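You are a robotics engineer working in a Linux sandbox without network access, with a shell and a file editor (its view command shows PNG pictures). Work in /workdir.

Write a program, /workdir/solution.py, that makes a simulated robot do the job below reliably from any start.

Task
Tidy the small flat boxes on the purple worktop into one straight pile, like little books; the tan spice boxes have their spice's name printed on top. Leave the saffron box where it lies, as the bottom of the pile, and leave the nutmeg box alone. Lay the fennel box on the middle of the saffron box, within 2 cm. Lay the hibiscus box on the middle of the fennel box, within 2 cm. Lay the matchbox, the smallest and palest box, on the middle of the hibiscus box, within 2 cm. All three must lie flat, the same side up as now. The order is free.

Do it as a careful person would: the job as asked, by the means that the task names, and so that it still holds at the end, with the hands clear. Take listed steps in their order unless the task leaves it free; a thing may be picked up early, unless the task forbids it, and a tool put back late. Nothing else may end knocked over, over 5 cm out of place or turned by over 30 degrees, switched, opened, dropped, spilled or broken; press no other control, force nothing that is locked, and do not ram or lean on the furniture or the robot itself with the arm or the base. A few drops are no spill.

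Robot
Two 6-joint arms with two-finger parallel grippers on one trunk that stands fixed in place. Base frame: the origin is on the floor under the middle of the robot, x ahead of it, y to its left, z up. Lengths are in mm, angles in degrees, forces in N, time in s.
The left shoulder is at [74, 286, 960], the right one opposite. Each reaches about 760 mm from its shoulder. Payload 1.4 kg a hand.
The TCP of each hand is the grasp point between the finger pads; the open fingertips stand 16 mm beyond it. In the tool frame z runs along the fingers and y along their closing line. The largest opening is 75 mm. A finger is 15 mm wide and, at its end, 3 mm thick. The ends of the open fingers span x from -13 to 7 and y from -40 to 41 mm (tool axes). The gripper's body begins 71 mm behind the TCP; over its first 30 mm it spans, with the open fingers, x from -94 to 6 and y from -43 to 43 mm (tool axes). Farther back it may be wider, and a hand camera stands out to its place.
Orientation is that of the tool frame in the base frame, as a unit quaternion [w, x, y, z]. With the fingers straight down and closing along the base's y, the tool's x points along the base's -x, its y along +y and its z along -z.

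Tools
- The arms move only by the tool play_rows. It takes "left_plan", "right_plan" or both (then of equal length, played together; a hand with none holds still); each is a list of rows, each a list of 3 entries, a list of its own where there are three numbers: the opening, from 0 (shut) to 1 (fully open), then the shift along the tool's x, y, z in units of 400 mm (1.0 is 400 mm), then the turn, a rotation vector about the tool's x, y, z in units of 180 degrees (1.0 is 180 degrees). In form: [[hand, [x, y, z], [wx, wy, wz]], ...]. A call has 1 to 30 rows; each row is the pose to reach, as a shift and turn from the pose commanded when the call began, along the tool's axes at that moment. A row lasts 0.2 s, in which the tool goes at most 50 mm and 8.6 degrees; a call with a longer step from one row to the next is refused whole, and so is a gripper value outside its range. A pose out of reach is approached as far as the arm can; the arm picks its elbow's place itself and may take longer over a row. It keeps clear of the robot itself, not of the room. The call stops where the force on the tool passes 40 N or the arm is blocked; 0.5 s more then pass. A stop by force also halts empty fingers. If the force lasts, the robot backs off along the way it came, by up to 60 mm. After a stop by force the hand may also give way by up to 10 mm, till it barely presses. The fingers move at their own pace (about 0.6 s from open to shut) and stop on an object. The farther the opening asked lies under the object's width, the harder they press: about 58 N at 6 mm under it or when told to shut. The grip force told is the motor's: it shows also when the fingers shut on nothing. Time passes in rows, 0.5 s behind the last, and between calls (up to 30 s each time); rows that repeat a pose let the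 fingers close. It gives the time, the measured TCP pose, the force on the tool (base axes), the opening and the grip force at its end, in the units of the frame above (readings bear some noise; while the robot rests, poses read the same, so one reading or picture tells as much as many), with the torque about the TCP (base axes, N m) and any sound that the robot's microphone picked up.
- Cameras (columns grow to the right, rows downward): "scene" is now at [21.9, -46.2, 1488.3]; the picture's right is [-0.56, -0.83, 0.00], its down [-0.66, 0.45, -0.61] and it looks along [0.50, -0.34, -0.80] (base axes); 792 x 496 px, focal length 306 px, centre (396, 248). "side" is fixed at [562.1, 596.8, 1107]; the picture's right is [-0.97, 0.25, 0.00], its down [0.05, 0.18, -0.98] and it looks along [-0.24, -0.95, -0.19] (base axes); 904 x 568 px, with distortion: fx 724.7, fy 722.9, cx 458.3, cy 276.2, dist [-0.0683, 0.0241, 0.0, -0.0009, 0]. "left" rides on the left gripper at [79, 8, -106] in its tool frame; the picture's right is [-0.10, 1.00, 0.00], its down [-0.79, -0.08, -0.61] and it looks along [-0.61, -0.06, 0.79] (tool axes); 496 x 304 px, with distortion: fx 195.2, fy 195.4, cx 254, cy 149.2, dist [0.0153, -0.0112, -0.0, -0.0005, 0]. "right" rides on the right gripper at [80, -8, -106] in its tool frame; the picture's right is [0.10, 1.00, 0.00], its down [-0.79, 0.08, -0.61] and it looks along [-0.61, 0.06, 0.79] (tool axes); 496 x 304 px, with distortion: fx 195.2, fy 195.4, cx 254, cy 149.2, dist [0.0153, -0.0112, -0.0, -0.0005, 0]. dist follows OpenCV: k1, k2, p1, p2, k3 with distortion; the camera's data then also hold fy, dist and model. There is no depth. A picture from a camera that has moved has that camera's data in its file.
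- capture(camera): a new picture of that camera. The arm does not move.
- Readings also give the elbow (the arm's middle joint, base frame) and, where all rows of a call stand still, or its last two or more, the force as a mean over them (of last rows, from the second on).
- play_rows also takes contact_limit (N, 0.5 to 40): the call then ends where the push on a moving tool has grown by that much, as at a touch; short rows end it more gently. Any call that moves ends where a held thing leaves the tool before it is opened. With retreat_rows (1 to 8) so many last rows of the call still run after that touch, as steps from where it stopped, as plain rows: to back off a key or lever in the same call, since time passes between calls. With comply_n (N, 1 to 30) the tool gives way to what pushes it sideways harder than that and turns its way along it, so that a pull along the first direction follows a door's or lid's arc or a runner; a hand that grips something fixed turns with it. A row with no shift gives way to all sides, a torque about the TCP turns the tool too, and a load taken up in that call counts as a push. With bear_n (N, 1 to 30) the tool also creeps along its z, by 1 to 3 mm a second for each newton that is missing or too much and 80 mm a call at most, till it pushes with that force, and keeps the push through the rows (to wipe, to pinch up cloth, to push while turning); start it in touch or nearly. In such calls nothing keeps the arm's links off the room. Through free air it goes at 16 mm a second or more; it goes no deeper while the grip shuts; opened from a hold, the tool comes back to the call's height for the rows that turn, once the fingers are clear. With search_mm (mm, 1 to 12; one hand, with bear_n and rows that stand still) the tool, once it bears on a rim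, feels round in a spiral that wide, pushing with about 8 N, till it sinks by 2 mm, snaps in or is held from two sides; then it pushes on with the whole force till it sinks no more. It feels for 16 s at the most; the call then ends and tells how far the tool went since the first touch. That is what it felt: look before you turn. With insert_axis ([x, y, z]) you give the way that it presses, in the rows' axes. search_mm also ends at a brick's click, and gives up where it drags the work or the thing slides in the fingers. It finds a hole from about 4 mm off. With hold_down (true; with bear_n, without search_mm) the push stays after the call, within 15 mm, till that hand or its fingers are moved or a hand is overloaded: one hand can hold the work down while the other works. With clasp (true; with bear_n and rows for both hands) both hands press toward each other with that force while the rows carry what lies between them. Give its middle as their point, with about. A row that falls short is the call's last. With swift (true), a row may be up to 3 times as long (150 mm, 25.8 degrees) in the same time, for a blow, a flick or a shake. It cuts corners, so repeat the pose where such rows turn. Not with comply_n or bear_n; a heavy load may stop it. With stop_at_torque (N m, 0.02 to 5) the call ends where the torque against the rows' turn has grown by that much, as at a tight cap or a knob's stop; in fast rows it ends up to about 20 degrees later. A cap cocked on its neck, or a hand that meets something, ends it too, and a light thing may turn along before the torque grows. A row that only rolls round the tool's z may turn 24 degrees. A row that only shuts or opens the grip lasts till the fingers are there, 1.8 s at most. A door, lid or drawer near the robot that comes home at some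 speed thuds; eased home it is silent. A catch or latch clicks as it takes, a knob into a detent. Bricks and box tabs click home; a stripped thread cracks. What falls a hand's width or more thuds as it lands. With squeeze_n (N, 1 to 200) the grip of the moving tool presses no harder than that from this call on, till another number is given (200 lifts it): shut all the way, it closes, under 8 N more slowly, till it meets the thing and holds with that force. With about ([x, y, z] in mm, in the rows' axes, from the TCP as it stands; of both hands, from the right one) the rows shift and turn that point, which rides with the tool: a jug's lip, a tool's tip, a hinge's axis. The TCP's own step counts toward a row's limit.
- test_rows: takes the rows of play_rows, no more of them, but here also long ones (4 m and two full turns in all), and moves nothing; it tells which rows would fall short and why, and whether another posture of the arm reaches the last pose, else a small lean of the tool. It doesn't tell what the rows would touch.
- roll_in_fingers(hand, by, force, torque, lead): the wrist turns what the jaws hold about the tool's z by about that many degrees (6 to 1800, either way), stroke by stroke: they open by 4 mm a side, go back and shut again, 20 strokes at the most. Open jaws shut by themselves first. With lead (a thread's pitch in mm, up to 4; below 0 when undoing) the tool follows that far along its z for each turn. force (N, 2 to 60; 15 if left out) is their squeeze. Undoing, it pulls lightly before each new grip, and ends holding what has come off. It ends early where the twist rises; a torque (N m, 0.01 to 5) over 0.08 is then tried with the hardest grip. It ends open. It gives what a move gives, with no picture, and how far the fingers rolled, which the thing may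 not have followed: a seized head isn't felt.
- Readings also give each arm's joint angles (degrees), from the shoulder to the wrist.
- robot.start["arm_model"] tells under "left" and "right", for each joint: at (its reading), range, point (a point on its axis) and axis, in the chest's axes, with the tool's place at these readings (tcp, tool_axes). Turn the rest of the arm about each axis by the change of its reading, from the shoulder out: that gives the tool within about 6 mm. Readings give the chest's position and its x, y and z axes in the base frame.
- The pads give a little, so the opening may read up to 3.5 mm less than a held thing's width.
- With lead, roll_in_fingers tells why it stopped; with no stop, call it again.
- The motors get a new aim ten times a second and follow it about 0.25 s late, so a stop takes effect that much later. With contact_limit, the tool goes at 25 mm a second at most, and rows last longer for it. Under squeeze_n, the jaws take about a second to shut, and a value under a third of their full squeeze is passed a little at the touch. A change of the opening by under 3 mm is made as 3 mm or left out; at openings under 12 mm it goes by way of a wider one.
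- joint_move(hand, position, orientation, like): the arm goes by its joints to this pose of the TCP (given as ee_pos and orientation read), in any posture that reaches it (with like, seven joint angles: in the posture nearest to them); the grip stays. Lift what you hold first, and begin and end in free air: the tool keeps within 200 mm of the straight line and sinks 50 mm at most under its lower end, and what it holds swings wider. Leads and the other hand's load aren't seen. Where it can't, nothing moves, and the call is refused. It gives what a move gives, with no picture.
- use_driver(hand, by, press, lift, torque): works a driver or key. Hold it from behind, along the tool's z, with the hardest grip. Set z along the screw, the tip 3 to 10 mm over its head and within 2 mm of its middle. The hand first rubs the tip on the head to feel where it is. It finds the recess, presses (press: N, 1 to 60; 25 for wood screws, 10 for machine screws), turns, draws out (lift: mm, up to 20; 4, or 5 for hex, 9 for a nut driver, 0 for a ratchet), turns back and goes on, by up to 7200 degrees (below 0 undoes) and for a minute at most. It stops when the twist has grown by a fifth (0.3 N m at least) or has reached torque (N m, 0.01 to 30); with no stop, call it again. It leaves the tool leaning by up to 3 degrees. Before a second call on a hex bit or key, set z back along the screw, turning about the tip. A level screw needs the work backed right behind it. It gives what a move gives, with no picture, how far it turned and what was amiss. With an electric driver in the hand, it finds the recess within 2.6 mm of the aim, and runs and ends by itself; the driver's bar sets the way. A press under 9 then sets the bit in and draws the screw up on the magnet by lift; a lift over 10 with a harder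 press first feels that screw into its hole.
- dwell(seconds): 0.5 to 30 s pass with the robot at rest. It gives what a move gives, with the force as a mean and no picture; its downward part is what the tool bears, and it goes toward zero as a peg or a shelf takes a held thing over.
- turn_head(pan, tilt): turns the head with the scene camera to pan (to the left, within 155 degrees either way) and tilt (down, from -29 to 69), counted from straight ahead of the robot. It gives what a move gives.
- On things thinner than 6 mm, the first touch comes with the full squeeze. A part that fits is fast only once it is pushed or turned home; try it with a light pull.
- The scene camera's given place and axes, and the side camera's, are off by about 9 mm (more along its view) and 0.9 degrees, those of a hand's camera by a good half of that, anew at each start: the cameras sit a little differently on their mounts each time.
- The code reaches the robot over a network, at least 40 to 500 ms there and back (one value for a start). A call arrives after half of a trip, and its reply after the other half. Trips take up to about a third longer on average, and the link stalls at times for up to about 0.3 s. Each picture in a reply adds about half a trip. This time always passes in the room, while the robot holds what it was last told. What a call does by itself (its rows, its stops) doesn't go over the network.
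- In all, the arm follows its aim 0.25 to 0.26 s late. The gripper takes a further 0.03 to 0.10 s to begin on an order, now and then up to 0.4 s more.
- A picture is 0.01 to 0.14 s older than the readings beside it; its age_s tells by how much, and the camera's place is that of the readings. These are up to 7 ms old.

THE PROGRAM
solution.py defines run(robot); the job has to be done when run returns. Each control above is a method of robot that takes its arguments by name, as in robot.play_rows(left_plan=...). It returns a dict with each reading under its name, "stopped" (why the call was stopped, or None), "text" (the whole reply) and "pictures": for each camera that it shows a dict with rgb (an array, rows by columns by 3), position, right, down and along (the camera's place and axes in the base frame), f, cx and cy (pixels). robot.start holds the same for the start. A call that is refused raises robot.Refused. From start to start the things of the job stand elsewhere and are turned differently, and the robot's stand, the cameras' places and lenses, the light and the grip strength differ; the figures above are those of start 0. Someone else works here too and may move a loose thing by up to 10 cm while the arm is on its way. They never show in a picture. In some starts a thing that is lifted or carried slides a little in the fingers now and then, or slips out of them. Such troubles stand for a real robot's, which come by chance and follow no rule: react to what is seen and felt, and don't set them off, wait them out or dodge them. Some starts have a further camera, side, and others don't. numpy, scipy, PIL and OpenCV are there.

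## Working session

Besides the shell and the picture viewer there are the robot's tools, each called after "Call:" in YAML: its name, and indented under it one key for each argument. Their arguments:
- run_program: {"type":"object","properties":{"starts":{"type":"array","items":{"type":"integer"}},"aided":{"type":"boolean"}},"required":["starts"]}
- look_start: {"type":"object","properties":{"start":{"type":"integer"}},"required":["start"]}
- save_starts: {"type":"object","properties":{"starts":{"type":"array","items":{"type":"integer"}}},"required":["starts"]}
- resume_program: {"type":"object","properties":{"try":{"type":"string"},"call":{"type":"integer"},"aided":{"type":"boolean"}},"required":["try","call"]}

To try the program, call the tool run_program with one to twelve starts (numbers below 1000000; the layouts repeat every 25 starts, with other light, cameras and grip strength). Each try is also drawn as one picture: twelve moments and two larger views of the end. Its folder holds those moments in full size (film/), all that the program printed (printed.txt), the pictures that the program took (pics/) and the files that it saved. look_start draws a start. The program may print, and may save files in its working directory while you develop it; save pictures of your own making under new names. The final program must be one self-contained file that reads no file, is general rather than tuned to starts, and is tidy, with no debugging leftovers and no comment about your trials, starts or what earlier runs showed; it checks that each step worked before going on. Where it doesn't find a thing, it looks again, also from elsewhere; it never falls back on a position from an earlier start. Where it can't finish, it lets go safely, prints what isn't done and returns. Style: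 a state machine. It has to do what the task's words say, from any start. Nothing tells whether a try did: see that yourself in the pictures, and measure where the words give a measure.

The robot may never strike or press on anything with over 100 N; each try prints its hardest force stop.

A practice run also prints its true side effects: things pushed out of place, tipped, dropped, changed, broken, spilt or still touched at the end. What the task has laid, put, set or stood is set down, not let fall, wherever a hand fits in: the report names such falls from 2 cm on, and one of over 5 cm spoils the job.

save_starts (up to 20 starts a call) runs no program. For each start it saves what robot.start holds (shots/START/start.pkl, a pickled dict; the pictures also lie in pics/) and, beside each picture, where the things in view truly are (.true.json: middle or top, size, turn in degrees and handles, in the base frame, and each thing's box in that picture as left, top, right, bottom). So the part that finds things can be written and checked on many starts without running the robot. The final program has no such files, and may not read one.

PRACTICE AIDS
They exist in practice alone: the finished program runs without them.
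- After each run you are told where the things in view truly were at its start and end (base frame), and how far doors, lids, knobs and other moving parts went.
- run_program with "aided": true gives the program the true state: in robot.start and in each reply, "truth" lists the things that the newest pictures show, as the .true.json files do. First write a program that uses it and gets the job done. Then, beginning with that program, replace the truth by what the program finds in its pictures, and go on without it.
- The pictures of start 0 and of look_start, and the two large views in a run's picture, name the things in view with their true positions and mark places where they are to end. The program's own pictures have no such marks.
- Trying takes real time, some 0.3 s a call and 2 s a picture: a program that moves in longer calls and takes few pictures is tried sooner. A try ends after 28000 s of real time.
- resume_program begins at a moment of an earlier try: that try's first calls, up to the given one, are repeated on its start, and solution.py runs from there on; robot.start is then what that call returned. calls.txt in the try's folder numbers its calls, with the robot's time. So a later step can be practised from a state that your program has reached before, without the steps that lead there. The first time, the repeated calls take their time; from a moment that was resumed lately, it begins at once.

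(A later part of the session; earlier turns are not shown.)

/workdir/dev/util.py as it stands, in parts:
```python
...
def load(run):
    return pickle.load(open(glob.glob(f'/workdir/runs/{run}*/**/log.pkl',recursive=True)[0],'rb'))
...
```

View /tmp/a.png

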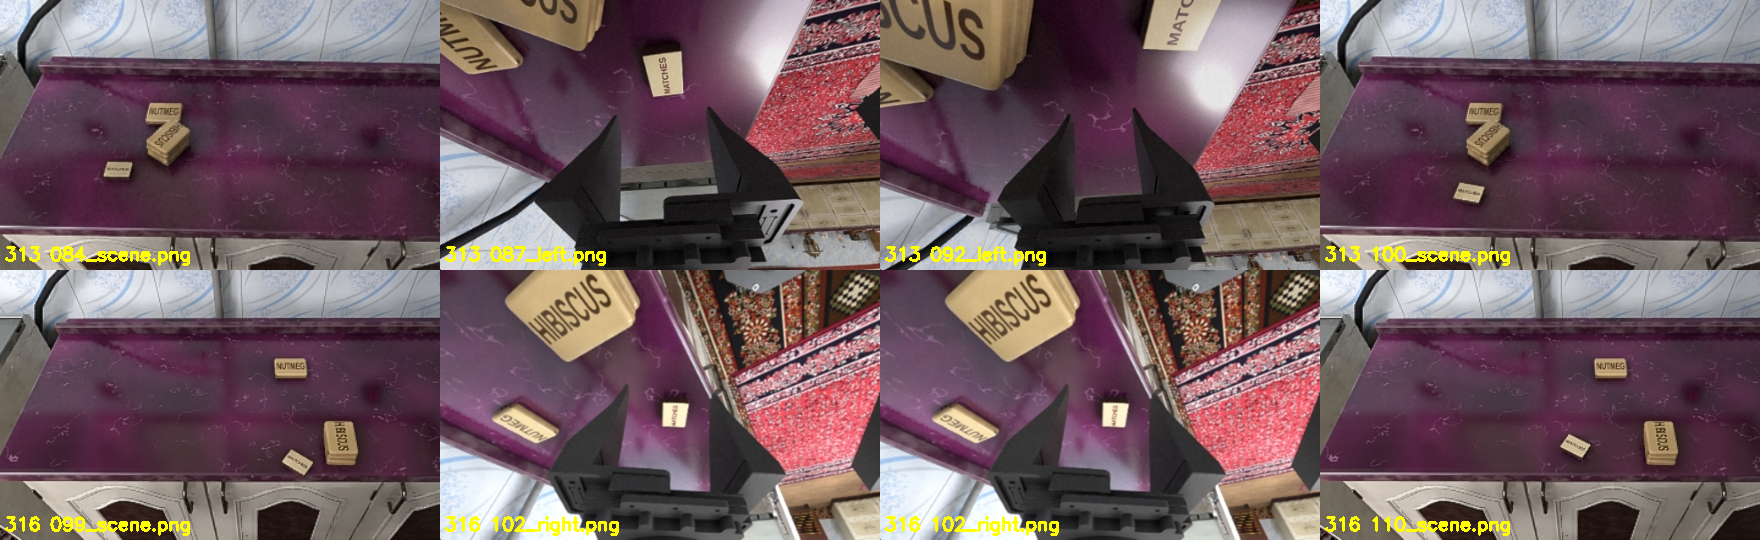

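```bash
cd /workdir/runs; python3 - <<'E'
import cv2,numpy as np,glob,json
P={300:(588,-75),301:(577,259),302:(527,106),303:(516,-132),304:(478,-100),305:(536,-153),306:(575,19),307:(513,-30),308:(558,101),309:(546,30),310:(585,-112),311:(498,49),312:(614,-286),313:(544,173),314:(520,66),315:(535,-1),316:(461,-172),317:(595,143),318:(535,175),319:(560,-111),320:(432,-55),321:(602,-26),322:(487,-240),323:(490,1),324:(504,2)}
ims=[]
for s,(x,y) in P.items():
    r=glob.glob(f'03[456]_start{s}')[0]; p=sorted(glob.glob(r+'/pics/*_scene.png'))[-1]
    c=json.load(open(p[:-3]+'json')); c=c.get('camera',c) if isinstance(c.get('camera'),dict) else c
    d=np.array([x,y,865.])-c['position']; z=d@c['along']
    u,v=int(c['cx']+c['f']*(d@c['right'])/z),int(c['cy']+c['f']*(d@c['down'])/z)
    im=cv2.resize(cv2.imread(p)[v-36:v+36,u-45:u+45],(270,216),interpolation=cv2.INTER_CUBIC); cv2.putText(im,str(s),(4,208),0,0.6,(0,255,255),2); ims.append(im)
cv2.imwrite('/tmp/a.png',np.vstack([np.hstack(ims[i:i+5]) for i in range(0,25,5)]))
E
cd /workdir; md5sum solution.py dev/final_v4.py runs/036_start324/solution.py; cat runs/03[456]_start*/printed.txt | grep -v -E "lies|pile is done" | sort | uniq -c; grep -n "#" solution.py | cut -c1-160 | grep -v -- "-----" | head -60
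```

```text
c764cbf22b999e83d51210b0f42bf152  solution.py
c764cbf22b999e83d51210b0f42bf152  dev/final_v4.py
c764cbf22b999e83d51210b0f42bf152  runs/036_start324/solution.py
      1 APPROACH: the matchbox is not where it was seen
      3 GRIP: the matchbox is no longer where it was
18:PILE = NAMES[:4]                         # from the bottom up
22:WORKTOP_Z = 825.0                        # a first guess: the hand cameras measure before any touch
26:# The printed words in the order of NAMES, as one PNG: each 76 x 28 mm at 3 px/mm, centred on its box.
61:# The hand in tool axes. For a finger, y counts outward from its pad.
68:LINE_OF_SIGHT = np.array([[60, 12, -78], [45, 16, -58], [30, 20, -38]])      # from the camera to the pads
172:    score: float = 0.0                   # how well the picture showed its word
173:    rim: float = 0.0                     # and what share of its outline
242:        self.tan = blurred(self.green - self.blue, 0.6)      # positive on a box, negative on purple
243:        self.pale = np.minimum(self.green, self.blue)        # highest on the matchbox
356:        scale = np.linalg.norm(ends[:2] - ends[2], axis=1) + 1e-3          # px per mm, along and across
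451:    speckle = np.random.default_rng(0).normal(0, 0.02, x.shape)       # keeps blank areas from matching
498:    for _ in range(3):                   # the fit may have caught one letter off, or wrong way round
600:ARM_BASE = np.array([60.0, 300.0, 960.0])            # the left arm's first axis, at shoulder height
602:WRIST = np.array([-44.0, 0.0, -166.3])               # in tool axes
604:MOST_LAG = 32.0                          # the joints' friction alone never holds the hand so far off its aim
605:FAST, STEADY, SLOW = 40.0, 25.0, 8.0                 # mm per row
632:        self.held = None                 # the box between the fingers, in tool axes
633:        self.shunned = []                # the poses of the hand in which a step has failed
671:    # Reach.
701:    # Moves.
808:BEYOND = 100.0                           # the cost of a pose that the arm cannot take
809:MOST_LEAN = 52.0                         # any more, and the hand's camera comes close to the worktop
810:PLAY = 15.0                              # how much wider than a box the fingers open
982:HEAD_POSES = ((0, 52), (0, 62), (20, 50), (-20, 50))         # pan and tilt
985:SQUEEZE = 30.0                           # N
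986:PRESS = 14.0                             # how far under a box's top the soft arm aims to drag it
991:    SURVEY = auto()                      # park the arms and find the boxes with the head camera
992:    CHOOSE = auto()                      # check how the pile lies and plan the next move
993:    SEARCH = auto()                      # look for a missing box with the hand cameras
994:    APPROACH = auto()                    # hover over the box and measure it with the hand camera
995:    DRAG = auto()                        # drag a box clear that lies too close to another for a grip
999:    AIM = auto()                         # measure the pile and the load in one picture
1002:    RECOVER = auto()                     # decide how to go on after a setback
1003:    PUT_BACK = auto()                    # set the load down where it came from
1015:        self.boxes = {}                  # the boxes by name, as last seen
1016:        self.lies_on = {}                # the name of each piled box's support
1017:        self.sighted = set()             # the boxes seen since the last move
1018:        self.missing = None              # the name of the box to search for
1019:        self.task = None                 # the names of the box to move and of its support
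1020:        self.lookouts = []               # from where the support has been looked for with this load
1021:        self.approved = []               # the pile from the top down, as it lay when it was found right
1023:        self.piled = 0                   # how many boxes are known to lie right on the saffron box
1024:        self.head_doubt = 40             # how far the head camera may be thought to misplace a box
1032:            except Exception as trouble:             # whatever it is, a load has to be put down safely
1037:    # What is known of the boxes.
1064:        for name in PILE[1:]:            # a box that has slipped may have fallen on another
1098:    # Steps that several states share.
1125:            return measured              # it is the box that lies otherwise than was thought
1161:    # The states.
1207:            if spot is last:             # it may have fallen against another box, and lean on it
1227:            self.head_doubt = min(self.head_doubt + 15, 70)          # unless the box was moved, the head errs
1258:        arm.slacken()                    # or the hand may jump as the fingers shut
1286:            arm.correct(arm.hand.raised(min(height + 6 - arm.hand.position[2], 0)))      # rather stay too high
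1331:            arm.lower_load()             # even putting it back has failed
1357:                except Exception as trouble:         # the other steps are still worth trying
```

View /tmp/a.png

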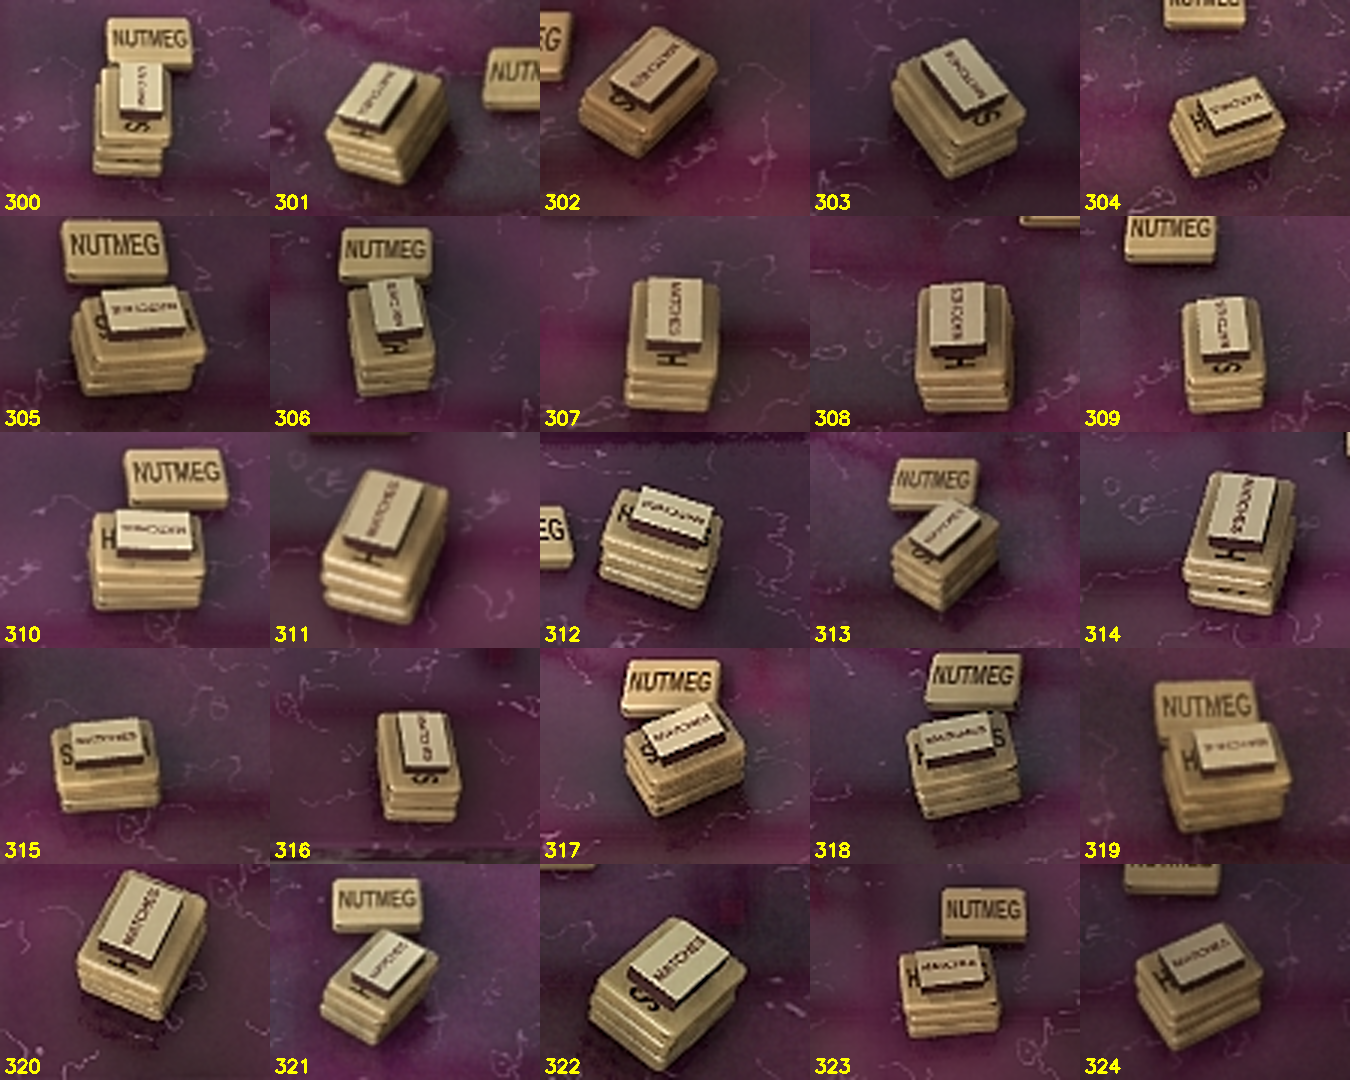

